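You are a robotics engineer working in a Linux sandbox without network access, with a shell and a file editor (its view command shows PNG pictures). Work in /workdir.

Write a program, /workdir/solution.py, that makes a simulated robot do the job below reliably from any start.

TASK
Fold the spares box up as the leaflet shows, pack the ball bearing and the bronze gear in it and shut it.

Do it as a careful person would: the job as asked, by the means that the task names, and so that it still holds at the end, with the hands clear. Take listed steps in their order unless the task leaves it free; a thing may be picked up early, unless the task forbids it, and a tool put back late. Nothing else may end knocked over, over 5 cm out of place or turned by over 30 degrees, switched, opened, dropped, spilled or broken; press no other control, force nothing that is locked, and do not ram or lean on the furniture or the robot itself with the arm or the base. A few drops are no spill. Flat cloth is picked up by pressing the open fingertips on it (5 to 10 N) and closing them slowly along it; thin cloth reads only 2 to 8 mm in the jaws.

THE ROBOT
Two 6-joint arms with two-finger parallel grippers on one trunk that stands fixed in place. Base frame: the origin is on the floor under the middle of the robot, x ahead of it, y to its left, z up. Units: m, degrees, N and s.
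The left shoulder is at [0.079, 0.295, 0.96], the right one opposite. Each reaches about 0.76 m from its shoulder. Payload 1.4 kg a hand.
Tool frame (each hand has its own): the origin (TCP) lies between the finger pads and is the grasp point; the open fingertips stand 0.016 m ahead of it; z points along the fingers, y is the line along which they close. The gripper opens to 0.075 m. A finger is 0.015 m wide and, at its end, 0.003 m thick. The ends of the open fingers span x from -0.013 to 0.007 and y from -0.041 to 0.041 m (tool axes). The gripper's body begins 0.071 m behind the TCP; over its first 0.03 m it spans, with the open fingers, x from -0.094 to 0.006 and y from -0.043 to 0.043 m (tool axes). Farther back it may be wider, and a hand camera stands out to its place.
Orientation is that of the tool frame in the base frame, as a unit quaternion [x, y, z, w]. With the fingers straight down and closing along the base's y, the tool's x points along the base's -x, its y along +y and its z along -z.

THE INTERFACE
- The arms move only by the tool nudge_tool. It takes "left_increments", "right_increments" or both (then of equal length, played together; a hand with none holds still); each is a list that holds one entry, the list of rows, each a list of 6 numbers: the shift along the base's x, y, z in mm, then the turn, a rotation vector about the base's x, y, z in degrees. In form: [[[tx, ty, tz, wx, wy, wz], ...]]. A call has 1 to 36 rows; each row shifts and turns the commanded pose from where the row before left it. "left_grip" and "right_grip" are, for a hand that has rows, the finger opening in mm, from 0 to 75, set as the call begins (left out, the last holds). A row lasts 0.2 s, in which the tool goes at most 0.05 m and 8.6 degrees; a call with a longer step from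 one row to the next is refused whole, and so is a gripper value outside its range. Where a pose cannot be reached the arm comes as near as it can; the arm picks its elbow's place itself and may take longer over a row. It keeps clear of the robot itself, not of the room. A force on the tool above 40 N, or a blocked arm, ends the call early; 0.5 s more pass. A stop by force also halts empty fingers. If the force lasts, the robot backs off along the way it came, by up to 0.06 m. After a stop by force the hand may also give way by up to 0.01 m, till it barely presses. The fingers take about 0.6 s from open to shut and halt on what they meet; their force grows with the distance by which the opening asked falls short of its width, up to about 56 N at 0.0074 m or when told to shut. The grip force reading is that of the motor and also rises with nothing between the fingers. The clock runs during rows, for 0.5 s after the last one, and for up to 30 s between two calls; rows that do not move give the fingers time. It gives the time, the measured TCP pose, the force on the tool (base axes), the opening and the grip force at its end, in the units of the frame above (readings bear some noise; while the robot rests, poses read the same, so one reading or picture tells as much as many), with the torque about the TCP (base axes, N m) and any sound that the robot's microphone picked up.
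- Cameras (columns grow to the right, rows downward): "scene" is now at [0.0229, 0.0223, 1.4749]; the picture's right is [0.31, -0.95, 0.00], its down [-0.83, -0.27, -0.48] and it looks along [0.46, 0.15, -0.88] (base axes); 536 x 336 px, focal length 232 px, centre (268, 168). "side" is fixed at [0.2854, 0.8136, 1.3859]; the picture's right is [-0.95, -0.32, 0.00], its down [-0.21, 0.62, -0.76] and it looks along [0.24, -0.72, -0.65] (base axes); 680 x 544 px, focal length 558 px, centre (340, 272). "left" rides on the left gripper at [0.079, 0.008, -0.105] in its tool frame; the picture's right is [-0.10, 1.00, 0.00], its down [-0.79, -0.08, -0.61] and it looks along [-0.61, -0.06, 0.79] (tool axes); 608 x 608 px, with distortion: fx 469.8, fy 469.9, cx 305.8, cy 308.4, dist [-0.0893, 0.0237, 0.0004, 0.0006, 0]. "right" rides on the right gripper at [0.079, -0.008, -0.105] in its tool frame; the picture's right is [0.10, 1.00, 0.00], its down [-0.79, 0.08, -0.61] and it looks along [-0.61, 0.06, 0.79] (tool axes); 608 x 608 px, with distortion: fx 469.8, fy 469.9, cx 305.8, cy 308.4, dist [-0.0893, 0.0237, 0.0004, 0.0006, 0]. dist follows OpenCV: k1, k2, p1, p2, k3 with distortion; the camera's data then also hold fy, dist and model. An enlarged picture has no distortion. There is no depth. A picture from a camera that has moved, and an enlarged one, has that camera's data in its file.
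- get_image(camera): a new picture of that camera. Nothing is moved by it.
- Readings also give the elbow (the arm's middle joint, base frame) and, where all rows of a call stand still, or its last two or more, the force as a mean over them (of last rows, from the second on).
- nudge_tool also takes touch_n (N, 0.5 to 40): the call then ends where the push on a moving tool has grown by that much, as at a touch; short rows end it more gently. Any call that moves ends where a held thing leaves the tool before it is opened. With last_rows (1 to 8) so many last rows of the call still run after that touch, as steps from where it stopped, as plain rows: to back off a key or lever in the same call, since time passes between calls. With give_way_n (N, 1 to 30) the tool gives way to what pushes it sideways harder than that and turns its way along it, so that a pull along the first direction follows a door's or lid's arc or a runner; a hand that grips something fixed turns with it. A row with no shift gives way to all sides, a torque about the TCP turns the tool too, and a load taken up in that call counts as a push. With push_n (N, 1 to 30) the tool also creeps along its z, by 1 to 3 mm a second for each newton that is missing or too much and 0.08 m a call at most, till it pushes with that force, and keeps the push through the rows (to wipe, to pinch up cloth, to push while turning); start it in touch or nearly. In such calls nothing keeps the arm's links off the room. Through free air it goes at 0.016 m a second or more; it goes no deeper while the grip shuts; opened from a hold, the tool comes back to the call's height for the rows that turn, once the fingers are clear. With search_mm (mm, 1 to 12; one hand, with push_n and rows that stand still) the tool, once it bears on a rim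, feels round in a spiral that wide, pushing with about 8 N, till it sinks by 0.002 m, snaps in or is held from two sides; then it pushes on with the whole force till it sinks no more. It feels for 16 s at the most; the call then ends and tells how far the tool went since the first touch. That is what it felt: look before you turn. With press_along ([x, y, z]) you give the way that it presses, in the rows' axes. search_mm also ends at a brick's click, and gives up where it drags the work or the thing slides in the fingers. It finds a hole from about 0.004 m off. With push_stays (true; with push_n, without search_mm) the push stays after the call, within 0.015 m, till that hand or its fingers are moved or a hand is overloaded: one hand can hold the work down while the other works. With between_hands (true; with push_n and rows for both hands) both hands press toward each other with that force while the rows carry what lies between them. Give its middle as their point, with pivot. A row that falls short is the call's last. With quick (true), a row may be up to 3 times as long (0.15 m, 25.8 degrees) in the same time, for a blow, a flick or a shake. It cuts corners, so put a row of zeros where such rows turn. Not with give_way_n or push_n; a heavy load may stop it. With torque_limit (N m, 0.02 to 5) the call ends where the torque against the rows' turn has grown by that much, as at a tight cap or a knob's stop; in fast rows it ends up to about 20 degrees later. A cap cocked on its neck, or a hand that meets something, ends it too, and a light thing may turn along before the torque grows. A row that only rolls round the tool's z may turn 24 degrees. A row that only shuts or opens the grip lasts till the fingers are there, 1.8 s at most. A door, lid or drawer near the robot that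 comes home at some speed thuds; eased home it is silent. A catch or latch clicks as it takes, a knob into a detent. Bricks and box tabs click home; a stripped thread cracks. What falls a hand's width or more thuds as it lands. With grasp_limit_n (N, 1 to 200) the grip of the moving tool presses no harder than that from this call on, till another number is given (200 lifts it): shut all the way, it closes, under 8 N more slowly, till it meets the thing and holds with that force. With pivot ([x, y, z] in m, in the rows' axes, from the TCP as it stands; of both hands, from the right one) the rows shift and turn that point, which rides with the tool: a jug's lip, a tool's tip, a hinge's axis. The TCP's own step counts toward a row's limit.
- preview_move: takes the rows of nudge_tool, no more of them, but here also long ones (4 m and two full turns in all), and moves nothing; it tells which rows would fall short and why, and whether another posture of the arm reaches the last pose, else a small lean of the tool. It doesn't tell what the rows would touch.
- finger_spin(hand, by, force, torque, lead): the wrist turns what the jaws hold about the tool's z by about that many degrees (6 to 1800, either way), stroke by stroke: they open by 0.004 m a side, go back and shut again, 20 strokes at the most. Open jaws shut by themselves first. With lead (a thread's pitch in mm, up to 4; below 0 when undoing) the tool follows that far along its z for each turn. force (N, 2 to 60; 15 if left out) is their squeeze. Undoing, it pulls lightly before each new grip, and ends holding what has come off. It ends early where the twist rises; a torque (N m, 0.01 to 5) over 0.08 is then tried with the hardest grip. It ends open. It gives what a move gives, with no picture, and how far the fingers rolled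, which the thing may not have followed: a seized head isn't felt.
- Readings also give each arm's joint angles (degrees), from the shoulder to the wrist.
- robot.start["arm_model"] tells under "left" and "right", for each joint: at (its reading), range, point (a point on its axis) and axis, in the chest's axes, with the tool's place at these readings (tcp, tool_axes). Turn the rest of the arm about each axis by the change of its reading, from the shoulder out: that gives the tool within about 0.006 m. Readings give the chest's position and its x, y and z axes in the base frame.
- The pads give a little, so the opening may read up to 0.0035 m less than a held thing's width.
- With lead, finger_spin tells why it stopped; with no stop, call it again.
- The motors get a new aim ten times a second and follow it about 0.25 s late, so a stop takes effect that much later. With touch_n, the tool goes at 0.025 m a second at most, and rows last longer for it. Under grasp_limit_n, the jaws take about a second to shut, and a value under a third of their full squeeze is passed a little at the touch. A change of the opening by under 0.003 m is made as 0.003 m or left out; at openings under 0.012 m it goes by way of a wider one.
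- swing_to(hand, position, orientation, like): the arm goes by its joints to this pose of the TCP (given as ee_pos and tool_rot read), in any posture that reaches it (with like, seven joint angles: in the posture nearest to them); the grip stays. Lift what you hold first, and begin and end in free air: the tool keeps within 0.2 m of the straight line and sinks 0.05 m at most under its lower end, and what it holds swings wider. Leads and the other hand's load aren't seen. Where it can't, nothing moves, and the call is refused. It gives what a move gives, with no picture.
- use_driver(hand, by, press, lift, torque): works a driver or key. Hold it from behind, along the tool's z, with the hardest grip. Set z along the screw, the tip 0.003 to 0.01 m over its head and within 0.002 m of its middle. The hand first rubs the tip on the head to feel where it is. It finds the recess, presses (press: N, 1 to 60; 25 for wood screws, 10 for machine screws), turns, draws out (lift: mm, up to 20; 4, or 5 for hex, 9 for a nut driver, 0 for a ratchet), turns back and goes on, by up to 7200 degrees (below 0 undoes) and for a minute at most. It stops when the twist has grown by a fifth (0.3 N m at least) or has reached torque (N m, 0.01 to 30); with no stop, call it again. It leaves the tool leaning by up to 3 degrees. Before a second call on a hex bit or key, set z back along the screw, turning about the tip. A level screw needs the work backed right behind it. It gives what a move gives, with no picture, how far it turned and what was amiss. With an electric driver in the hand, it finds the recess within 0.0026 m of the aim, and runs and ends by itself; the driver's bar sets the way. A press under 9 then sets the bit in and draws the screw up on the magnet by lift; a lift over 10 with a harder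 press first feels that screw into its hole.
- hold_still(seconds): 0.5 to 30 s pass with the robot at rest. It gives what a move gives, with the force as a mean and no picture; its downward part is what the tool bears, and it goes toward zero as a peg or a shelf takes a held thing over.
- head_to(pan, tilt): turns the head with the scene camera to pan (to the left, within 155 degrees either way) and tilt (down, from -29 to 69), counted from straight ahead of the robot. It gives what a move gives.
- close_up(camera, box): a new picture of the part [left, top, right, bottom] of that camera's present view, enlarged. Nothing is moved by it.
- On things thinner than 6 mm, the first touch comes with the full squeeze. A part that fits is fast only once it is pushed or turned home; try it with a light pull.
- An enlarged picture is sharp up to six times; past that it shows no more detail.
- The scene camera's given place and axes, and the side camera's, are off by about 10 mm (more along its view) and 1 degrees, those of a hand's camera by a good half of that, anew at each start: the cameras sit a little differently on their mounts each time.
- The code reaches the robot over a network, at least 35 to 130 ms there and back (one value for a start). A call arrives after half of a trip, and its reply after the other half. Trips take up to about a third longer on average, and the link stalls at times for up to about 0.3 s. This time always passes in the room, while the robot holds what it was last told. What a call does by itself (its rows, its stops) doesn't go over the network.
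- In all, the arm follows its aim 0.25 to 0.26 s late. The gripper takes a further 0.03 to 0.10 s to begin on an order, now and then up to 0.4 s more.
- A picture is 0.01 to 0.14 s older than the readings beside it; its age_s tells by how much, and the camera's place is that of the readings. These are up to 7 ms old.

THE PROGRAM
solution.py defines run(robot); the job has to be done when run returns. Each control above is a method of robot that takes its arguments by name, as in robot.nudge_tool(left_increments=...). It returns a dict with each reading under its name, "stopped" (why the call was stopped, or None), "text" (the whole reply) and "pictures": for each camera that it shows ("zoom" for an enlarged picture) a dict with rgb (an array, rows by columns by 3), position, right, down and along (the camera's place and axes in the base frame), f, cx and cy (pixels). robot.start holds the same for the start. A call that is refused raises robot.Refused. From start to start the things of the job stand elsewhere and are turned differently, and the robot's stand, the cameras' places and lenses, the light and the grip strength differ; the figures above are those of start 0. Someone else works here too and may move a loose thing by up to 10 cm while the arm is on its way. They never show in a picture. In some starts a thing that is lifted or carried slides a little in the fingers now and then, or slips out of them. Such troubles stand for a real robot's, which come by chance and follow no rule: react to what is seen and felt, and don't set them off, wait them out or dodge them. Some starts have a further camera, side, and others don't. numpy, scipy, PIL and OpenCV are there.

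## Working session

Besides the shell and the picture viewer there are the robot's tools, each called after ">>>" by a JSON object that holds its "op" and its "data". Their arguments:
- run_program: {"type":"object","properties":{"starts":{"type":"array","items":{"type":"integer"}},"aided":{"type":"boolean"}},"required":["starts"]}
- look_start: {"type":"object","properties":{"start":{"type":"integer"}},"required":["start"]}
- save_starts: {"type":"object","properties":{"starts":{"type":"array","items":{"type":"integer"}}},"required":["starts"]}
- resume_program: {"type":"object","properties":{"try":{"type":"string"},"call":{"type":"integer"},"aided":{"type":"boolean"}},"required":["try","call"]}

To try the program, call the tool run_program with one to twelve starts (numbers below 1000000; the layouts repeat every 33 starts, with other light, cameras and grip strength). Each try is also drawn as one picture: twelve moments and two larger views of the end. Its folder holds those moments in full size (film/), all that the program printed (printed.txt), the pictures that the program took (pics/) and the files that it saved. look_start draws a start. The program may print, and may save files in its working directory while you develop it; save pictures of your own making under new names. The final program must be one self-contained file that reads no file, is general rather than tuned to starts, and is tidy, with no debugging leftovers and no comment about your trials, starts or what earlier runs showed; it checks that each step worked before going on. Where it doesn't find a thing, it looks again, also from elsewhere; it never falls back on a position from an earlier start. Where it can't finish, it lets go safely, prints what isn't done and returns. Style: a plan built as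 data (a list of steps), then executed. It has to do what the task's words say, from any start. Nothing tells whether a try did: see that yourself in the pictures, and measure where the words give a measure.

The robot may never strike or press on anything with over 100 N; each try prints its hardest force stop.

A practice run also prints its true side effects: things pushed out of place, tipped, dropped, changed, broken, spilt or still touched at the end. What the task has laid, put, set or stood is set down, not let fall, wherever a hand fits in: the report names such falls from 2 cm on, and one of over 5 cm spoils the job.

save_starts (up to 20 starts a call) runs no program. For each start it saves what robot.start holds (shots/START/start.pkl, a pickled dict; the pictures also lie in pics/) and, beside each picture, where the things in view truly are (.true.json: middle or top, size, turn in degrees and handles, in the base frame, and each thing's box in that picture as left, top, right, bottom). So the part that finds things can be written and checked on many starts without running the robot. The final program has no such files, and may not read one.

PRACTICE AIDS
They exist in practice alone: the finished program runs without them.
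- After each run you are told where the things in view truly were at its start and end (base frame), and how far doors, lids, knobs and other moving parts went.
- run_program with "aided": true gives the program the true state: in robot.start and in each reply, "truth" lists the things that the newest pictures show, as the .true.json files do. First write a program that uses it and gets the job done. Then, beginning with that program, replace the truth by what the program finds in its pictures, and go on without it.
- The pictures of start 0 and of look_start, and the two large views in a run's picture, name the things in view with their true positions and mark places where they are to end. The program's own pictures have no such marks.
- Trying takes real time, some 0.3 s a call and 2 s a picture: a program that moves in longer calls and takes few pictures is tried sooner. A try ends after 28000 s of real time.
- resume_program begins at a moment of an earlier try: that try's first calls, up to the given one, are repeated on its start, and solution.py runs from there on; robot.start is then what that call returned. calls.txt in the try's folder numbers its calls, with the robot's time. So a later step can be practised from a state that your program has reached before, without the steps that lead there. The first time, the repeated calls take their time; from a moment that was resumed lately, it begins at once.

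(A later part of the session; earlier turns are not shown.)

```bash
cd /workdir; cat dev/g_ops.py
```

```text
# ---------------------------------------------------------------- paths on the card

SPRING = 0.54                          # share of its deepest fold that a crease keeps
LOW_FOLD = 62                          # a panel that seems to be folded by less may in truth lie much lower
MOMENT = 1.4                           # N mm that a crease resists with, per mm of its length
DRAG = 11                              # N with which the card is pressed to slide it
# Stages of pushing the front panels by their edge: the angles of the wall, its top and the inner wall; how far the finger
# reaches past the edge; the hand's outward lean; the force inward and downward. The first pass breaks the creases in. The
# second folds the wall top far over, after which the inner wall's own spring drives its tabs down into the slots.
RAISING = (((9, 18, 15), 9, 22, (2.8, -1)), ((21, 19, 16), 12, 20, (2.8, -0.5)), ((36, 20, 17), 15, 17, (2.3, 0)),
           ((54, 20, 17), 19, 15, (2.2, 0)))
CURLING = (((12, 48, 15), 16, 18, (3.5, 0)), ((12, 72, 16), 17, 15, (5, 2)), ((8, 100, 17), 14, 12, (4, 4.5)),
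           ((4, 126, 18), 14, 12, (2, 6)))
# Stages of turning the inner wall down: the outer fingertip, out from the front wall and up; the jaws' opening, lean and
# force. The jaws shut only when they are down near the tabs.
TURNING = ((0, 40, 55, 30, (4, 0)), (0, 40, 37, 30, (4, 1)), (0, 37, 34, 20, (3, 3)), (1.5, 32, 36, 12, (2, 7)),
           (0, 28, 32, 7, (1, 8)), (0, 22, 28, 4, (0.5, 8)), (0, 17, 26, 3, (0, 7)), (0, 12.5, 26, 2, (0, 5)),
           (0, 12.5, 19, 2, (0, 1)), (0, 12.5, 7.8, 2, (0, 1)))
# Stages of the lid's way: the back wall's angle, the lid's, and how far from the lid's crease the finger pushes.
SHUTTING = ((48, 4, 100), (62, 8, 70), (77, 10, 48), (90, 12, 38), (90, 30, 44), (90, 48, 58), (90, 58, 74), (90, 64, 88))
WALL_HEIGHT = 49.5
TUCK_GAP = 41                          # opening of the jaws that straddle the crease of the lid's flap
PAD = vec(-3, 0, -9)                   # where the pads hold a thing, from the middle of the fingertips
LEG_PARTS = 7                          # places at which each straight leg of a carried thing's way is checked
SIDES = ["right side", "left side"]
WINGS = ["right lid wing", "left lid wing"]
FRONT_EARS = ["left front ear", "right front ear"]
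BACK_EARS = ["left back ear", "right back ear"]

# How a job is to be done: its rating, the working hand, that hand's path and the path's number, the other hand's path.
Choice = namedtuple("Choice", "score side path number second", defaults=(-9, None, None, None, None))


def other(side):
    return HANDS[1 - HANDS.index(side)]


def best_of(choices, enough=np.inf):
    best = Choice()
    for choice in choices:
        best = max(best, choice, key=lambda choice: choice.score)
        if best.score >= enough:
            break
    return best


def leaning(R):
    return np.degrees(np.arccos(np.clip(-R[..., 2, 2], -1, 1)))


def grid(*ranges):
    return [a.ravel().astype(float) for a in np.meshgrid(*ranges)]


def stacked(ways):
    """Waypoints, each given for many paths, as arrays over the paths and their waypoints."""
    count = max(len(way[0]) for way in ways)
    return [np.stack([np.broadcast_to((*way, NO_LOAD)[k], (count, *shape)) for way in ways], 1)
            for k, shape in enumerate([(3,), (3, 3), (6,)])]


def backed(way, by=70, rise=1.0):
    """A waypoint in free air, back along the fingers and upward."""
    p, R = way[:2]
    return p + by * unit(rise * EZ - R[..., 2]), R


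def crease_moment(name):
    _, low, high = extent(name)
    return MOMENT * (high - low)


def bending(name, rest, angle):
    """The moment that it takes to fold a crease from its angle of rest on to this one."""
    return crease_moment(name) * np.clip((angle - rest) / (rest / SPRING - rest + 8) - rest / 250, 0, 1)


def lowest_corner(R):
    """The lower corner of a fingertip, from its middle."""
    return R[..., 0] * np.where(R[..., 2, :1] > 0, FIN_EDGE[0], FIN_FRONT)


def spanning(box, name, s, level, angle, force=0, rise=0, shift=0):
    """Waypoints of jaws that span a panel from its crease to its edge, one finger on the card and one beside it,
    and turn with it."""
    origin, axes = box.crease(name)
    turn = rot(-angle * axes[:, 1])
    R = turn @ rot(np.degrees(2.7 / span(name)) * axes[:, 1]) @ level
    middle = vecs(span(name) / 2, s, 0.1) @ axes.T - lowest_corner(level)[..., 2:] * EZ
    p = origin + middle @ turn.T + rise * EZ + shift * axes[:, 0]
    if not angle:
        return p, R, push(-force * EZ, lowest_corner(R))
    bending = np.r_[0, 0, 0, -min(angle / 13, 1) * crease_moment(name) * axes[:, 1]]
    return p, R, push(-force * EZ - axes[:, 0], (vecs(0, s, 0) @ axes.T - middle @ turn.T + lowest_corner(R)) * [1, 1, 0] - (p * EZ)) + bending


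def clamping(box, name, r, s, slant, flip):
    """Jaws round a panel, their tips r from its crease and s along it; slant turns the fingers in its plane."""
    origin, axes = box.panel(name)
    R = hand_axes(-vecs(cosd(slant), sind(slant), 0), vecs(-flip * sind(slant), flip * cosd(slant), 0))
    return origin + vecs(r, s, 0) @ axes.T, axes @ R


def pushing(box, name, about, overlap, s, R, moment=0, thrust=0, gap=0):
    """Waypoints at which the (inner) finger reaches so far past a panel's edge and pushes it from outside to fold the
    crease named by about, with a thrust toward that crease; and by what angle the finger overhangs the edge."""
    origin, axes = box.panel(name)
    hinge, ground = box.crease(about)
    edge = origin + vecs(span(name), s, -CARD / 2) @ axes.T
    rise = np.degrees(np.arctan2(-axes[2, 0], -axes[2, 2])) + 180
    upright = axes @ rot(-max(90 - rise, 0) * EY if rise < 300 else (rise - 450) * EY)
    points = finger_points(0, 1)
    if gap:
        points[:, 1] = np.minimum(points[:, 1], 0) - gap / 2
    mirror = vecs(1, np.sign(R[..., 1] @ cross(axes[:, 1], EZ) + 1e-9), 1)
    points = points * mirror[:, None] @ inverse(R) @ upright
    tip = points[:, finger_points(0, 1)[:, 2] == 0, 0].min(1)

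    def leads(overlap):
        return points[..., 2] - 3 * np.maximum(points[..., 0] - tip[:, None] - overlap, 0)

    lead = leads(overlap).max(1)
    weight = np.exp(leads(overlap) - lead[:, None])
    contact = (points * weight[..., None]).sum(1) / weight.sum(1)[:, None]
    p = edge - vecs(overlap + tip, contact[:, 1], lead) @ upright.T
    contact = contact @ upright.T
    lever = p + contact - hinge
    lever -= ground[:, 1] * (lever @ ground[:, 1])[:, None]
    force = moment * cross(lever, ground[:, 1]) / dot(lever, lever)[:, None] - thrust * unit(lever)
    return (p, R, push(force, contact)), np.degrees(np.arctan2(leads(overlap + 6).max(1) - leads(overlap - 3).max(1), 9))


def touching(box, name, r, s, R):
    """Where shut fingers touch a panel's outer face with their tips r from its crease: the fingertips' place, the point
    of touch from there, and how far that is from the crease."""
    origin, axes = box.panel(name)
    skin = FINGER_SKIN @ (inverse(R) @ axes).astype(np.float32)
    lead = skin[..., 2] - 2 * np.maximum(skin[..., 0] + r - span(name), 0)
    weight = np.exp(lead - lead.max(1, keepdims=True))
    contact = (weight[:, None] @ skin)[:, 0] / weight.sum(1)[:, None]
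    return origin + vecs(r, s - contact[:, 1], -CARD / 2 - lead.max(1)) @ axes.T, contact @ axes.T, r + contact[:, 0]


def passing(obstacles, feet, width):
    """How far a thing whose foot goes along these places keeps from what is not below it, once it has been lifted."""
    way = np.concatenate([np.linspace(a, b, 24) for a, b in zip(feet[1:], feet[2:])])[:, None]
    return np.where(obstacles[:, 2] > way[..., 2] - 4, norm((obstacles - way)[..., :2]), 99).min() - width / 2


class Hands:
    """What the hands can do with the box and the loose things. Each job has a method that plans it and one that does it."""

    def __init__(self, rig):
        self.rig, self.box, self.table, self.things, self.shunned = rig, None, None, {}, []

    def obstacles(self, box, touched):
        """Points of the raised panels and the loose things: those to keep clear of, and those that may be touched."""
        return [np.concatenate([box.raised_points([name for name in PANELS if (name in touched) == which])]
                               + [place + thing_points(name) for name, place in self.things.items() if (name in touched) == which])
                for which in (False, True)]

    def ways(self, side, ways, gaps, boxes, touched, merit=1, **options):
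        """Rate paths of a hand; those that begin like one that has failed rate lower."""
        p, R, load = stacked(ways)
        failures = sum((norm(rotvec(R[:, 1] @ failed.T)) < 22) * (hand == side) for hand, failed in self.shunned)
        merit = np.minimum(merit, np.where(failures, 0.7 ** failures, np.inf))
        return Ways(self.rig.arms[side], self, p, R, load, gaps, boxes, touched, merit, **options)

    def shun(self, choice):
        if choice.side:
            self.shunned.append((choice.side, choice.path[1][1]))

    def withdraw(self):
        """Let go and take both hands up and away, wherever they are."""
        for side, arm in sorted(self.rig.arms.items(), key=lambda item: -item[1].pose()[0][2]):
            p, R = arm.pose()
            arm.trim = np.zeros(6)
            for ways in ([(p, R)], [(p + max(75 - p[2], 15) * EZ, R)]):
                try:
                    self.rig.go(side, *ways, speed=80, grip=min(arm.gap + 14, 75) if arm.gap > 1 else None)
                except Failed:
                    pass
            self.park(side)

    def park(self, *sides, poses=PARKED):
        self.rig.travel({side: self.rig.arms[side].solve(*poses[side]) for side in sides or HANDS})
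        for side in sides or HANDS:
            if not self.rig.arms[side].exact:
                self.rig.renew(side)

    def enter(self, side, way, gap):
        self.rig.travel({side: self.rig.arms[side].solve(*way[:2])}, {side: gap})

    def alone(self, works):
        """The better hand for a job."""
        return best_of(Choice(ways.score[0], ways.side, ways.path(0), ways.index[0]) for ways in map(works, HANDS) if len(ways.score))

    def pair(self, holds, works):
        """The same, with the other hand holding."""
        best = Choice()
        for worker in sorted(map(works, HANDS), key=lambda ways: -ways.score[:40].sum()):
            if best.score < 0.9 and len(worker.score) and worker.score[0] > best.score:
                holder = holds(other(worker.side))
                score, i, k = best_pair(holder, worker) if len(holder.score) else (-9, 0, 0)
                if score > best.score:
                    best = Choice(score, worker.side, worker.path(k), worker.index[k], holder.path(i))
        return best

    # ---- holding the card down

    def holds(self, side, spots, boxes, force=15, height=CARD, touched=(), lean=0):
        """Ways to press shut fingers on one of these spots of the base, best with this lean toward the lid."""
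        R = np.tile(HOLDS, (len(spots), 1, 1))
        corner = lowest(R)
        p = np.repeat([self.box.at("base", x, y, height) for x, y in spots], len(HOLDS), 0) - corner
        way = p, R, push(-force * EZ, corner)
        return self.ways(side, [backed(way)] + [way] * len(boxes) + [backed(way)], 0, boxes[:1] + boxes + boxes[-1:], touched,
                         merit=1.2 - leaning(rot(lean * rot_z(self.box.yaw)[:, 0]) @ R) / 80)

    def press(self, side, path):
        p, R, load = path[1]
        self.enter(side, path[0], 0)
        self.rig.go(side, (p + 5 * EZ, R), within=2)
        self.rig.go(side, (p, R), (p, R, load), speed=14)

    def lift(self, side, path):
        p, R = self.rig.arms[side].pose()
        self.rig.go(side, (p, path[-1][1]), (p + 8 * EZ, path[-1][1]), path[-1])
        self.park(side)

    # ---- sliding the box

    def drags(self, side, boxes):
        """Ways to press the open fingers on the card and slide it through these places."""
        spots = [(0, y, CARD) for y in (0, 190) if y == 0 or self.box.edge_height("lid") < 4]
        spot, heading, lean = grid(range(len(spots)), np.arange(0, 360, 15), np.arange(-30, 31, 10))
        level = rot_z(heading) @ rot(vecs(0, lean, 0)) @ down(0)
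        places = np.array(spots)[spot.astype(int)] - lowest_corner(level)
        ways = [(box.centre + places @ rot_z(box.yaw).T, rot_z(box.yaw) @ level) for box in boxes]
        slide = 0.45 * unit(boxes[-1].centre - boxes[0].centre)
        pressed = [(p, R, push(DRAG * (slide * (k > 0) - EZ), lowest_corner(R))) for k, (p, R) in enumerate(ways)]
        support = [(p[:, 0] - 38 * np.abs(R[:, 0, 1]) - self.table.front - 5) / 15 for p, R in ways]
        return self.ways(side, [backed(ways[0])] + pressed + [backed(ways[-1])], 75, boxes[:1] + boxes + boxes[-1:], (),
                         merit=np.min(support + [1.25 - np.abs(lean) / 80 - spot / 10], 0), keep=1)

    def carries(self, side, name, boxes):
        """Ways to grip a standing wall and slide the box by it through these places."""
        r, s, flip, slant = grid((span(name) * 0.45,), (0, 25, -25), (1, -1), np.arange(-32, 33, 8))
        ways = [clamping(box, name, r, s, slant, flip) for box in boxes]
        ways = [backed(ways[0]), ways[0]] + [(*way, push(-2 * EZ)) for way in ways[1:]] + [backed(ways[-1])]
        return self.ways(side, ways, [34] + [3] * len(boxes) + [26], boxes[:1] + boxes + boxes[-1:], carried(name),
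                         merit=1.25 - np.abs(s) / 200 - np.abs(slant) / 120, keep=1)

    def latched(self):
        return self.box.angles["front wall"] > 80

    def standing(self):
        return [name for name in SIDES if self.box.angles[name] > 65]

    def plan_slide(self, goal):
        boxes = [self.box.toward(goal, share) for share in np.linspace(0, 1, 4)]
        if self.standing():
            return best_of(self.alone(lambda side: self.carries(side, name, boxes)) for name in self.standing())
        return self.alone(lambda side: self.drags(side, boxes))

    def slide(self, choice):
        rig, side, path = self.rig, choice.side, choice.path
        if self.standing():
            self.enter(side, path[0], 34)
            rig.go(side, path[1], within=1.5)
            rig.grip(side, 0, grasp_limit_n=200)
            rig.go(side, *path[2:-1], speed=70)
            rig.follow(side, path[-2:-1], most=2)
            rig.go(side, path[-2])
            rig.grip(side, 26)
            rig.go(side, path[-1])
        else:
            self.enter(side, path[0], 75)
            rig.go(side, (path[1][0] + 7 * EZ, path[1][1]), within=2)
            rig.go(side, path[1][:2], path[1], speed=14)
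            rig.go(side, *path[2:-1], speed=50)
            p, R, load = path[-2]
            for _ in range(2):
                behind = (p - rig.arms[side].pose()[0]) * [1, 1, 0]
                if norm(behind) > 4:
                    load = load + push(min(0.2, 3 / norm(behind)) * behind)
                    rig.go(side, (p, R, load))
< truncated lines 288-503 >
...   for last, way in zip(path[1:], path[2:-2]):
            self.rig.insist(side, way, unit(way[0] - last[0]), most=3, speed=40)
        self.rig.wait(8)
        self.rig.arms[side].trim = np.zeros(6)
        self.rig.go(side, *path[-2:], speed=90)
        self.park(side)
        self.lift(other(side), hold)

    def roll_stages(self):
        """The outer finger pushes the curled wall upright, and then the inner one turns the inner wall down."""
        wall = self.box.angles["front wall"]
        return [(39 * cosd(angle), 1 + 39 * sind(angle), 75, 30,
                 (force * sind(angle) + 2.5 * cosd(2 * wall) * cosd(angle), -0.7 * force * cosd(angle)))
                for angle in np.linspace(wall, 90, 4) for force in [bending("front wall", wall, angle) / 50]] + list(TURNING)

    def front_rolls(self, side):
        """Ways to push the front wall up, turn the inner wall over the ears, shut the jaws on both and press on their top."""
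        s, hand, merit = self.front_hands()
        (origin, axes), gaps, boxes, ways = self.box.crease("front wall"), [], [], []
        for out, high, gap, lean, (inward, downward) in self.roll_stages():
            gaps.append(gap)
            boxes.append(self.front_box(90, 65, np.interp(high, (28, 44), (110, 15))))
            middle = vecs(out + CARD / 2 - gap / 2 * cosd(lean), s, high - CARD / 2 + gap / 2 * sind(lean))
            ways.append((origin + middle @ axes.T, hand(lean), push(-inward * axes[:, 0] - downward * EZ)))
        first, (p, R, _) = (ways[0][0] + 18 * axes[:, 0], ways[0][1]), ways[-1]
        corner = lowest(R)
        top = p - (p + corner)[:, 2:] * EZ + WALL_HEIGHT * EZ, R, push(-20 * EZ, corner)
        return self.ways(side, [backed(first), first] + ways + [top, backed(top, 40)], gaps[:1] * 2 + gaps + [0, 0],
                         [self.box] * 2 + boxes + boxes[-1:] * 2, carried("front wall") + FRONT_EARS, merit=merit)

    def roll(self, choice):
        _, side, path, _, hold = choice
        rig, arm, gaps = self.rig, self.rig.arms[side], [stage[2] for stage in self.roll_stages()]
        inward = -self.box.crease("front wall")[1][:, 0]
        self.meet_front(choice, gaps[0])
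        stages = list(zip(path[2:-2], gaps))
        for way, gap in stages[:-2]:
            with suppress(Slipped):
                if rig.insist(side, way, -EZ, grip=gap, most=3, speed=40) > 25:
                    raise Failed("the inner wall does not go down")
        for most in (5, 7):
            if arm.pose()[0][2] > way[0][2] + 2.5:
                with suppress(Slipped):
                    rig.follow(side, [way] * 2, most=most)
        arm.trim = np.zeros(6)
        for way, gap in stages[-2:] + stages[-1:]:
            with suppress(Slipped):
                rig.follow(side, [way], grip=gap, most=2, speed=30)
        (p, R), clamped, arm.trim = arm.pose(), 6 < arm.gap < 12, np.zeros(6)
        with suppress(Slipped):
            rig.go(side, (p - 3 * EZ, R, push(-22 * EZ * clamped)), (p - 3 * EZ, R), speed=20)
        with suppress(Slipped):
            rig.go(side, (p, R), grip=max(30, arm.gap + 14))
        top, R, load = path[-2]
        top = top + ((p - top) @ inward + 2.5) * inward
        rig.go(side, (top + 9 * EZ - 2.5 * inward, R), speed=90)
        if clamped:
            rig.go(side, (top + 5 * EZ, R), grip=0, within=1.3)
            rig.go(side, (top, R), (top, R, load), speed=25, rest=2)
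        self.lift(side, path)
        self.lift(other(side), hold)

    def plan_seat(self, x):
        return self.alone(lambda side: self.holds(side, [(x, -71.5)], [self.box], 20, WALL_HEIGHT, carried("front wall") + FRONT_EARS))

    def seat(self, choice):
        self.press(choice.side, choice.path)
        self.rig.wait(2)
        self.lift(choice.side, choice.path)

    # ---- the lid

    def lid_lifts(self, side, top):
        """Ways to raise the back wall by the lid's flap. The flap is bent back a little, which keeps the lid straight."""
        r, s, flip, slant = grid((17,), (0, 22, -22), (1, -1), np.arange(-32, 33, 8))
        flap, start = self.box.angles["lid flap"], self.box.angles["back wall"]
        walls = [*np.linspace(start, top, 5), 0.7 * top, 0.45 * top]
        bends = [0, 7, 14, 20, 24, 12, 0]
        boxes = [self.box.folded({"back wall": wall, "lid": self.box.angles["lid"] + bend / 5, "lid flap": flap - bend})
                 for wall, bend in zip(walls, bends)]
        ways = [(*clamping(box, "lid flap", r, s, slant, flip), push(min(bend / 10, 1.5) * box.panel("lid")[1][:, 2]))
                for box, bend in zip(boxes, bends)]
        p, R, _ = ways[0]
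        ways[0] = p + np.maximum(4 - (p + lowest(R, 34))[:, 2:], 0) * EZ, R
        return self.ways(side, [backed(ways[0])] + ways + [backed(ways[-1], 60, 0)], [34] + [3] * len(boxes) + [30],
                         boxes[:1] + boxes + boxes[-1:], ["lid flap"], merit=1.25 - np.abs(s) / 200 - np.abs(slant) / 120)

    def plan_lift(self):
        """The higher the lid can be taken, the better."""
        def lifted(top):
            choice = self.pair(lambda side: self.holds(side, spots, [self.box]), lambda side: self.lid_lifts(side, top))
            return choice._replace(score=min(choice.score, (top - 44) / 30))

        spots = [(x, y) for x in (0, 30, -30) for y in (-10, -30, -45)]
        return best_of(map(lifted, (74, 66)), 0.73)

    def lift_lid(self, choice):
        _, side, path, _, hold = choice
        rig = self.rig
        self.press(other(side), hold)
        self.enter(side, path[0], 34)
        rig.go(side, path[1], within=1.5)
        rig.grip(side, 0, grasp_limit_n=200)
        for way in path[2:-3]:
            rig.go(side, way, speed=70)
        rig.wait(12)
        rig.go(side, *path[-3:-1], speed=90)
        rig.grip(side, 30)
        rig.go(side, path[-1])
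        self.park(side)
        self.lift(other(side), hold)

    def lid_stages(self):
        """The stages of SHUTTING that are still ahead."""
        return [stage for stage in SHUTTING if stage[0] > min(self.box.angles["back wall"] + 8, 89)]

    def lid_sweeps(self, side):
        """Ways to push the back wall upright and the lid over with the shut fingers, and then to stand them behind the box."""
        s, twist, slant, apart, low, high = grid((0, 25, -25), np.arange(-180, 180, 15), (-24, -12, 0, 12, 24), (11, 22, 35), (34, 44), (56, 68, 80))
        wall, lid = self.box.angles["back wall"], self.box.angles["lid"]
        first = wall, lid, np.interp(wall + lid, (30, 70), (122, 60))
        stages = [(wall, max(lid, min(first[1] + 10, 64)), r) for wall, lid, r in self.lid_stages()]
        axes = self.box.crease("back wall")[1]
        hand = rot(vecs(slant, 0, 0)) @ rot_z(twist) @ down(0)
        ways, boxes, merit = [], [], [1.3 - np.abs(s) / 150 - np.abs(slant) / 120]
        for k, (wall, lid, r) in enumerate([first] + stages):
            boxes.append(self.box.folded({"back wall": wall, "lid": lid}))
            R = axes @ rot(vecs(0, 90 - np.clip(wall + lid - apart, low + max(45 - wall - lid, 0), high), 0)) @ hand
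            p, contact, reach = touching(boxes[-1], "lid", r, s, R)
            inward = boxes[-1].panel("lid")[1][:, 2]
            force = 230 / (reach + 45 * (lid < 20)) * (k > 0)
            ways.append((p - 12 * inward * (k == 0), R, push(force[:, None] * inward, contact)))
            merit.append((25 + 99 * (wall + lid < 60) + r - reach) / 15)
        post = touching(boxes[-1], "back wall", 0, s, R)[0]
        post -= (post[:, 2:] + lowest_corner(R)[:, 2:]) * EZ + axes[:, 0]
        ways += [(p - 12 * inward, R), (post + 14 * axes[:, 0] + 68 * EZ, R), (post + 9 * axes[:, 0] + 3 * EZ, R),
                 (post, R, push(-14 * EZ, lowest_corner(R)))]
        return self.ways(side, [backed(ways[0], 190 - first[2], 0)] + ways + [(post + 25 * axes[:, 0] + 70 * EZ, R)], 0,
                         boxes[:1] + boxes + boxes[-1:] * 5, carried("back wall") + BACK_EARS, merit=np.min(merit, 0))

    def tucks(self, side):
        """Ways to stand the open jaws against the front wall, and then to hold the lid down with the inner finger
        while the outer one pushes the flap in."""
        s, twist, slant, lean = grid((0, 18, -18), (80, 90, 100, -80, -90, -100), np.arange(-24, 25, 8), (12, 16, 20))
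        axes = self.box.crease("front wall")[1]
        R = axes @ rot(vecs(0, lean, 0)) @ rot(vecs(slant, 0, 0)) @ rot_z(twist) @ down(0)
        across = R[..., 1] * np.sign(R[..., 1] @ axes[:, 0])[:, None] * (TUCK_GAP + 1)
        inner = lowest_corner(R) - across / 2
        ways = [(self.box.at("base", 0, y, z) + np.outer(s, axes[:, 1]) - inner, R) for y, z in ((-90, 33), (-82, 33), (-112, 50), (-108, 138))]
        boxes = [self.box.folded({"back wall": 90.5, "lid": lid}) for lid in (45, 64, 64, 64)]
        rest = self.box.angles["lid flap"]
        for lid, flap, rise, downward, inward in ((64, 0, 20, 0, 0), (67, 0, 0, 1, 0), (67, 86, 0, 1, 2), (67, 108, 0, 1, 4.5),
                                                  (80, 107, 0, 3, 4.5), (80, 0, 3, 0, 0), (90, 0, 0, 6, 0)):
            boxes.append(self.box.folded({"back wall": 90.5, "lid": lid, "lid flap": max(flap, rest, 90 * (lid > 70))}))
            origin, frame = boxes[-1].panel("lid")
            r = span("lid") + 1.5 - across @ frame[:, 0] + (across @ frame[:, 2] - 1.5) * cosd(flap) / sind(flap) if flap else 128
            ways.append((origin + vecs(r, -s, -CARD / 2 - rise) @ frame.T - inner, R,
                         push(downward * frame[:, 2], inner) + push(-inward * frame[:, 0], inner + across)))
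        return self.ways(side, [backed(ways[0])] + ways + [backed(ways[-1])], TUCK_GAP, [self.box] + boxes + boxes[-1:],
                         carried("front wall") + FRONT_EARS + ["lid", "lid flap"],
                         merit=1.3 - np.abs(s) / 100 - np.abs(slant) / 80 - np.abs(cosd(twist)) - np.abs(lean - 16) / 80)

    def plan_shut(self):
        return self.pair(self.tucks, self.lid_sweeps)

    def shut(self, choice):
        _, side, path, _, tuck = choice
        rig, helper, arm = self.rig, other(side), self.rig.arms[other(side)]
        *sweep, off, above, behind, post, away = path
        over, landed, half, tucked, lowered, loosed, home, clear = tuck[5:]
        self.enter(helper, tuck[0], TUCK_GAP)
        rig.go(helper, tuck[1], within=2)
        rig.go(helper, tuck[2], speed=20)
        self.enter(side, sweep[0], 0)
        rig.go(side, sweep[1], within=2.5)
        for way in sweep[2:] + sweep[-1:]:
            rig.follow(side, [way], most=2, speed=60)
        rig.arms[side].trim /= 3
        rig.go(side, sweep[-1])
        rig.go(helper, *tuck[3:5], over, within=1.5)
        rig.follow(helper, [landed] * 2, most=2, speed=30)
        rig.arms[side].trim = np.zeros(6)
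        rig.go(side, off, above, behind, within=1.5)
        rig.go(side, (post[0] + 2 * EZ, post[1]), post, speed=15)
        rig.follow(helper, [half], most=4, speed=30)
        for most in (4, 6, 8):
            rig.follow(helper, [tucked] * 3 + [lowered] * 3, most=most, speed=30)
            if arm.pose()[0][2] < lowered[0][2] + 7:
                break
            arm.trim = np.zeros(6)
        else:
            raise Failed("the lid's flap does not go in")
        arm.trim = np.zeros(6)
        rig.follow(helper, [loosed] * 2, most=2, speed=30)
        rig.follow(helper, [home] * 2, most=3, speed=30)
        rig.go(side, post[:2], behind, away)
        self.park(side)
        rig.wait(25)
        arm.trim = np.zeros(6)
        rig.go(helper, home[:2], (home[0] + 8 * EZ, home[1]), clear, speed=60)
        self.park(helper)

    # ---- moving the loose things

    def takes(self, side, name, routes):
        """Ways to grip a thing from above, carry it level along one of these routes of its foot, and set it down."""
        width, routes = THINGS[name][0], np.array(routes)
        heading, lean, route, turn = grid(np.arange(-180, 180, 15), np.arange(-40, 41, 10), range(len(routes)), np.arange(-60, 61, 30))
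        first, last = rot_z(heading) @ rot(vecs(0, lean, 0)) @ down(0), routes.shape[1] - 1
        stops, ways = np.r_[0, np.linspace(1, last - 1, LEG_PARTS * (last - 2) + 1), last], []
        for stop, feet in zip(stops, interp1d(range(last + 1), routes.swapaxes(0, 1), axis=0)(stops)):
            R = rot_z(np.clip(1.8 * stop / last - 0.4, 0, 1) * turn) @ first
            ways.append((feet[route.astype(int)] - (R @ PAD) * [1, 1, 0] + (3.2 - lowest_corner(R)[:, 2:]) * EZ, R))
        others = {other: place for other, place in self.things.items() if other != name}
        obstacles = np.concatenate([self.box.raised_points(PANELS), [[0, 0, 0]]] + [place + thing_points(other) for other, place in others.items()])
        rooms = vec(*(min(passing(obstacles, feet[:4], width) / 12, passing(obstacles, feet, width) / 3) for feet in routes))
        ways = [(ways[0][0] + 60 * EZ, first)] + ways + [(ways[-1][0] + 60 * EZ, R)]
        return self.ways(side, ways, [75, 75] + [width] * (len(stops) - 2) + [width + 9] * 2, [self.box] * len(ways), [name],
                         keep=1, spares=[7] * len(stops) + [0, 0],
                         merit=np.minimum(1.3 - np.abs(lean) / 100 - np.abs(turn) / 400 - route / 120, rooms[route.astype(int)]))

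    def plan_take(self, name, routes):
        return self.alone(lambda side: self.takes(side, name, routes)) if routes else Choice()

    def take(self, name, sees, choice):
        """Move a thing. sees looks for it with a hand's camera near a place."""
        rig, side, arm = self.rig, choice.side, self.rig.arms[choice.side]
        hover, (p, R, _), raised, *carry, (end, level, _), away = choice.path
        width, place, weight = THINGS[name][0], self.things[name], push(3 * EZ)
        self.enter(side, hover, 75)
        rig.settle(side, within=2.5)
        if not sees(side, place) or norm(shift := self.things[name] - place) > 22:
            raise Failed(f"the {name} is not where it was")
        p = p + shift
        rig.go(side, (p + 24 * EZ, R), within=2)
        rig.go(side, (p, R), within=1.5)
        rig.grip(side, 0, rows=6, grasp_limit_n=200)
        if abs(arm.gap - width) > 8:
            raise Failed(f"the jaws have missed the {name}")
        try:
            rig.go(side, (raised[0] + shift, raised[1], weight), within=3)
            for way in carry[LEG_PARTS - 1::LEG_PARTS]:
                rig.go(side, (*way[:2], weight), speed=110)
            rig.settle(side, within=2)
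            rig.go(side, (end + 8 * EZ, level, weight), within=2)
        except Slipped:
            raise
        except Failed:
            (*end, _), level = arm.pose()
            end = vec(*end, p[2])
        rig.go(side, (end, level, weight), (end, level, push(-3 * EZ)), speed=20)
        rig.grip(side, width + 9)
        rig.go(side, (end + 20 * EZ, level), (end + away[0] - choice.path[-2][0], level), rest=2)
        sees(side, end)
        self.park(side)
```

```bash
cd /workdir; sed -n 286,505p dev/g_ops.py
```

```text
                    load = load + push(min(0.2, 3 / norm(behind)) * behind)
                    rig.go(side, (p, R, load))
            p, R = rig.arms[side].pose()
            rig.go(side, (p, R, push(-DRAG * EZ)), (p, R), (p + 8 * EZ, R), path[-1])
        self.park(side)

    # ---- picking a flat panel off the table

    @staticmethod
    def middle(name):
        return 13 * PANELS[name][2][0] * ("wing" in name)

    def pinch_holds(self, name):
        """Places along a crease, and level hands that close across it."""
        s, heading, lean = grid((0, 8, -8) if name == "wall top" else (0, 22, -22), (90, -90), (-8, -4, 0, 4, 8))
        level = self.box.crease(name)[1] @ rot(vecs(lean, 0, 0)) @ rot_z(heading) @ down(0)
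        return s + self.middle(name), level, 1.2 - np.abs(lean) / 25 - np.abs(s) / 200

    def pinches(self, side, name, top):
        s, level, merit = self.pinch_holds(name)
        ways = [spanning(self.box, name, s, level, angle, force) for angle, force in ((0, 14), (top / 2, 10), (top, 5))]
        boxes = [self.box.folded({name: angle}) for angle in (0, 0, top / 2, top, top / 2)]
        return self.ways(side, [backed(ways[0])] + ways + [backed(ways[0], 80)], span(name) + vec(10, 0, 0, 0, 20), boxes,
                         carried(name) + FRONT_EARS * (name == "wall top"), merit=merit, keep=1)

    def tighten(self, side, least, steps):
        """Shut the jaws in their smallest steps till they squeeze."""
        arm = self.rig.arms[side]
        for _ in range(steps):
            if arm.squeeze < least:
                self.rig.grip(side, arm.opening - 3.05, rows=2)
        return arm.squeeze > 2

    def plan_pinch(self, name):
        """The more the hand can roll, the better. The choice's second part is that angle."""
        def rolled(top):
            choice = self.alone(lambda side: self.pinches(side, name, top))
            return choice._replace(score=min(choice.score + 0.3 * (choice.score > 0.3), (top - 10) / 36), second=top)

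        return best_of(map(rolled, (52, 44, 38, 33, 28, 24)), 0.77)

    def lift_edge(self, side, name, s, level, top):
        """Pinch a flat panel between a finger pressed behind its crease and one at its edge, and turn it up.
        The finger keeps well off the narrow wall top, for the crease that gives first stays the softer one."""
        rig, arm, margin = self.rig, self.rig.arms[side], 3.5 * (name == "wall top")
        gap = span(name) + margin

        def at(angle, force=0, rise=0, shift=0):
            return spanning(self.box, name, s, level, angle, force, rise, shift - margin / 2)

        rig.go(side, at(0, rise=max(4, self.box.edge_height(name)), shift=-3), within=1.5, grip=gap + 18, grasp_limit_n=200)
        with suppress(Failed):
            rig.go(side, at(0, shift=-3), at(0, 9, shift=-3), speed=12)
            for opening in gap + vec(12.6, 7.3, 2):
                rig.go(side, at(0, 9, shift=-5), grip=opening)
            shift = (arm.pose()[0] - at(0)[0]) @ self.box.crease(name)[1][:, 0]
            rig.go(side, at(0, 20, shift=shift), speed=12)
            held = self.tighten(side, 4, 3)
            for angle, force, least in ((2, 20, 11), (13, 19, 7), (28, 17, 5), (top, 27 - top / 3, 0)):
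                if held:
                    rig.go(side, at(angle, force, shift=shift), speed=30)
                    held = self.tighten(side, least, 1)
        p, R = arm.pose()
        rig.go(side, (p + 3 * EZ, R), rest=1, grip=gap + 6)
        rig.go(side, (p + 14 * EZ, R), at(0, rise=32), grip=gap + 10)

    def pinch(self, name, choice):
        s, level = [part[choice.number] for part in self.pinch_holds(name)[:2]]
        self.enter(choice.side, choice.path[0], span(name) + 18)
        self.lift_edge(choice.side, name, s, level, choice.second)
        self.rig.go(choice.side, choice.path[-1])
        self.park(choice.side)

    # ---- folding a panel over

    def folds(self, side, name, top):
        """Ways to push a panel whose edge is off the table over to this angle, and to let it come back."""
        R, s, start = HOLDS, self.middle(name), self.box.angles[name]
        if start < LOW_FOLD:
            start = np.clip(start, np.degrees(np.arcsin(10 / span(name))), 22)
        bite = min(span(name) * sind(start) - 1, 16)
        angles = [start, *np.linspace(start + 16, top, 2 + int((top - start) / 22)), 0.75 * top, SPRING * top - 15]
        boxes = [self.box.folded({name: angle}) for angle in angles]
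        first, overhang = pushing(boxes[0], name, name, bite, s, R)
        ways = [(first[0] + 6 * self.box.crease(name)[1][:, 0], R)]
        for box, angle in zip(boxes[1:], angles[1:]):
            moment = 0.85 * bending(name, start, angle)
            thrust = moment / span(name) / np.tan(np.radians(np.clip(angle + 12 - overhang, 20, 90)))
            ways.append(pushing(box, name, name, np.interp(angle, (55, 95), (bite, 13)), s, R, moment, thrust[:, None])[0])
        ways = [backed(ways[0])] + ways[:-2] + [way[:2] for way in ways[-2:]] + [backed(ways[-1], 60, 3)]
        return self.ways(side, ways, 0, boxes[:1] + boxes + [self.box.folded({name: SPRING * top})], carried(name),
                         merit=np.minimum(np.minimum(start + 8 - overhang, 3 * (bite - 3)) / 12, 1.3 - leaning(R) / 80))

    def plan_fold(self, name, top):
        parent, crease, out, _ = PANELS[name]
        depth = 130 if "side" in name else 122
        along = vec(-out[1], out[0])
        spots = [crease + (self.middle(name) + s) * along - far * vec(*out) for s in (0, 25, -25) for far in (depth, depth - 14)]
        boxes = [self.box, self.box.folded({name: 90})]
        return self.pair(lambda side: self.holds(side, spots, boxes, 17), lambda side: self.folds(side, name, top))

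    def fold(self, name, top, dwell, choice):
        _, side, path, _, hold = choice
        rig = self.rig
        self.press(other(side), hold)
        self.enter(side, path[0], 0)
        rig.go(side, path[1], within=1.5)
        (p, R, force), inward = path[-4], self.box.folded({name: top}).panel(name)[1][:, 2]
        for last, way in zip(path[1:], path[2:-3]):
            rig.insist(side, way, unit(way[0] - last[0] + inward), speed=30, most=4)
        for _ in range(5 * (dwell > 1)):
            behind = (p - rig.arms[side].pose()[0]) @ inward
            if behind > 1:
                force = force + push(min(0.3 * behind, 2) * inward)
                rig.follow(side, [(p, R, force)], most=5)
        rig.go(side, (p, R, 0.6 * force))
        rig.wait(dwell)
        rig.arms[side].trim = np.zeros(6)
        rig.go(side, *path[-3:])
        self.park(side)
        self.lift(other(side), hold)

    # ---- the ears and the front wall

    def ear_sweeps(self, side, name, top):
        """Ways to push an ear round with the shut fingers, so low down at first that its wall stays as it is."""
        wall, start = PANELS[name][0], self.box.angles[name]
        angles = [start - 14, *np.linspace(start + 16, top, 6), 0.8 * top, SPRING * top - 14]
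        boxes = [self.box.folded({name: angle, wall: self.box.angles[wall] + 14 * min(cosd(angle), 0)}) for angle in angles]
        ways, merit, length = [], [1.3 - leaning(HOLDS) / 100], extent(name)[0]
        above = [(55 * box.panel(wall)[1][:, 0]) for box in (boxes[0], boxes[-1])]
        for box, angle in zip(boxes, angles):
            origin, axes = box.panel(name)
            up = np.sign(axes[2, 1])
            r, h, n = np.moveaxis(FINGER_SKIN @ (inverse(HOLDS) @ axes).astype(np.float32), -1, 0)
            r, h = r + length - 11, h * up + 10
            lead = n - 2 * np.max([r - length, h - 43, 0.9 * (h - 33) + 0.45 * (r - length), 0 * r], 0)
            weight = np.exp(lead - lead.max(1, keepdims=True))
            r, h = [(part * weight).sum(1) / weight.sum(1) for part in (r, h)]
            p = origin + vecs(length - 11, -13 * up, -CARD / 2 - lead.max(1)) @ axes.T
            p += np.maximum(8 - p[:, 2:] - lowest_corner(HOLDS)[:, 2:], 0) * up * axes[:, 1]
            ways.append((p, HOLDS, push(85 / r[:, None] * axes[:, 2] * (0 < len(ways) < 7))))
            merit += [(r - 22) / 10, (0.85 - h / r * cosd(max(angle, 0))) / 0.3]
        return self.ways(side, [(ways[0][0] + above[0], HOLDS)] + ways + [(ways[-1][0] + above[1], HOLDS)], 0,
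                         [self.box] * 2 + boxes[1:] + [self.box.folded({name: SPRING * top})], [name] + carried("front wall"),
                         merit=np.min(merit, 0))

    def plan_ear(self, name):
        spots = [(x, -np.sign(PANELS[name][1][1]) * far) for x in (0, 40, -40) for far in (40, 100)]
        return self.pair(lambda side: self.holds(side, spots, [self.box]), lambda side: self.ear_sweeps(side, name, 145))

    def fold_ear(self, choice):
        _, side, path, _, hold = choice
        rig = self.rig
        self.press(other(side), hold)
        self.enter(side, path[0], 0)
        rig.settle(side, within=2.5)
        rig.go(side, path[1], within=2)
        for way in path[2:-3]:
            rig.follow(side, [way], most=3)
        rig.wait(15)
        rig.arms[side].trim = np.zeros(6)
        rig.go(side, *path[-3:])
        self.park(side)
        self.lift(other(side), hold)

    def front_hands(self):
        """Places along the front crease, and hands that close across it, by how far they lean outward."""
        s, heading, slant = grid((0, 10, -10), (90, -90), np.arange(-12, 13, 6))
        axes = self.box.crease("front wall")[1]
        return (s, lambda lean: axes @ rot(vecs(0, lean, 0)) @ rot(vecs(slant, 0, 0)) @ rot_z(heading) @ down(0),
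                1.25 - np.abs(slant) / 40 - np.abs(s) / 100)

    def front_box(self, wall, top, inner):
        return self.box.folded({"front wall": wall, "wall top": top, "inner wall": inner})

    def front_curl(self):
        return self.box.angles["wall top"] + self.box.angles["inner wall"]

    def curl_stages(self):
        """The first pass for panels that are still nearly flat, else the stages of the second that are still ahead."""
        wall, curl = self.box.angles["front wall"], self.front_curl()
        if wall + curl < 27:
            return RAISING
        raised = 0.7 * max(wall - 6, 0) * vec(1, -1, 0)
        return [(angles + raised, *rest) for angles, *rest in CURLING if sum(angles) > min(wall + curl + 10, 140)]

    def front_curls(self, side):
        """Ways to push the inner wall's edge up and over with the shut fingers, and to let it come back."""
        s, hand, merit = self.front_hands()
        outward, boxes, ways = self.box.crease("front wall")[1][:, 0], [], []
        for angles, overlap, lean, (inward, downward) in self.curl_stages():
            boxes.append(self.front_box(*angles))
            p, R, _ = pushing(boxes[-1], "inner wall", "front wall", overlap, s, hand(lean))[0]
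            ways.append((p, R, push(-inward * outward - downward * EZ)))
        overlap, R = min(14, self.box.at("inner wall", 0, -170, 0)[2] - 2), ways[0][1]
        p = pushing(self.box, "inner wall", "front wall", overlap, s, R)[0][0] + max(overlap - 2, 7) * outward
        ways = [backed((p, R)), (p, R)] + ways + [(p + 20 * EZ, R), backed((p, R))]
        return self.ways(side, ways, 0, [self.box] * 2 + boxes + [self.box] * 2, carried("front wall") + FRONT_EARS, merit=merit)

    def plan_front(self, works):
        spots = [(x, y) for x in (0, 30, -30) for y in (30, 50)]
        return self.pair(lambda side: self.holds(side, spots, [self.box], lean=20), works)

    def meet_front(self, choice, gap):
        """Hold the base down with one hand, and bring the other against the front panels from outside."""
        _, side, path, _, hold = choice
        (p, R, _), inward = path[1], -self.box.crease("front wall")[1][:, 0]
        self.press(other(side), hold)
        self.enter(side, path[0], gap)
        self.rig.go(side, (p + 5 * EZ, R), within=2)
        self.rig.go(side, path[1], within=1.5)
        self.rig.go(side, (p + 10 * inward, R, push(2 * inward)), speed=20)

    def curl(self, choice):
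        _, side, path, _, hold = choice
        self.meet_front(choice, 0)
        for last, way in zip(path[1:], path[2:-2]):
            self.rig.insist(side, way, unit(way[0] - last[0]), most=3, speed=40)
        self.rig.wait(8)
```

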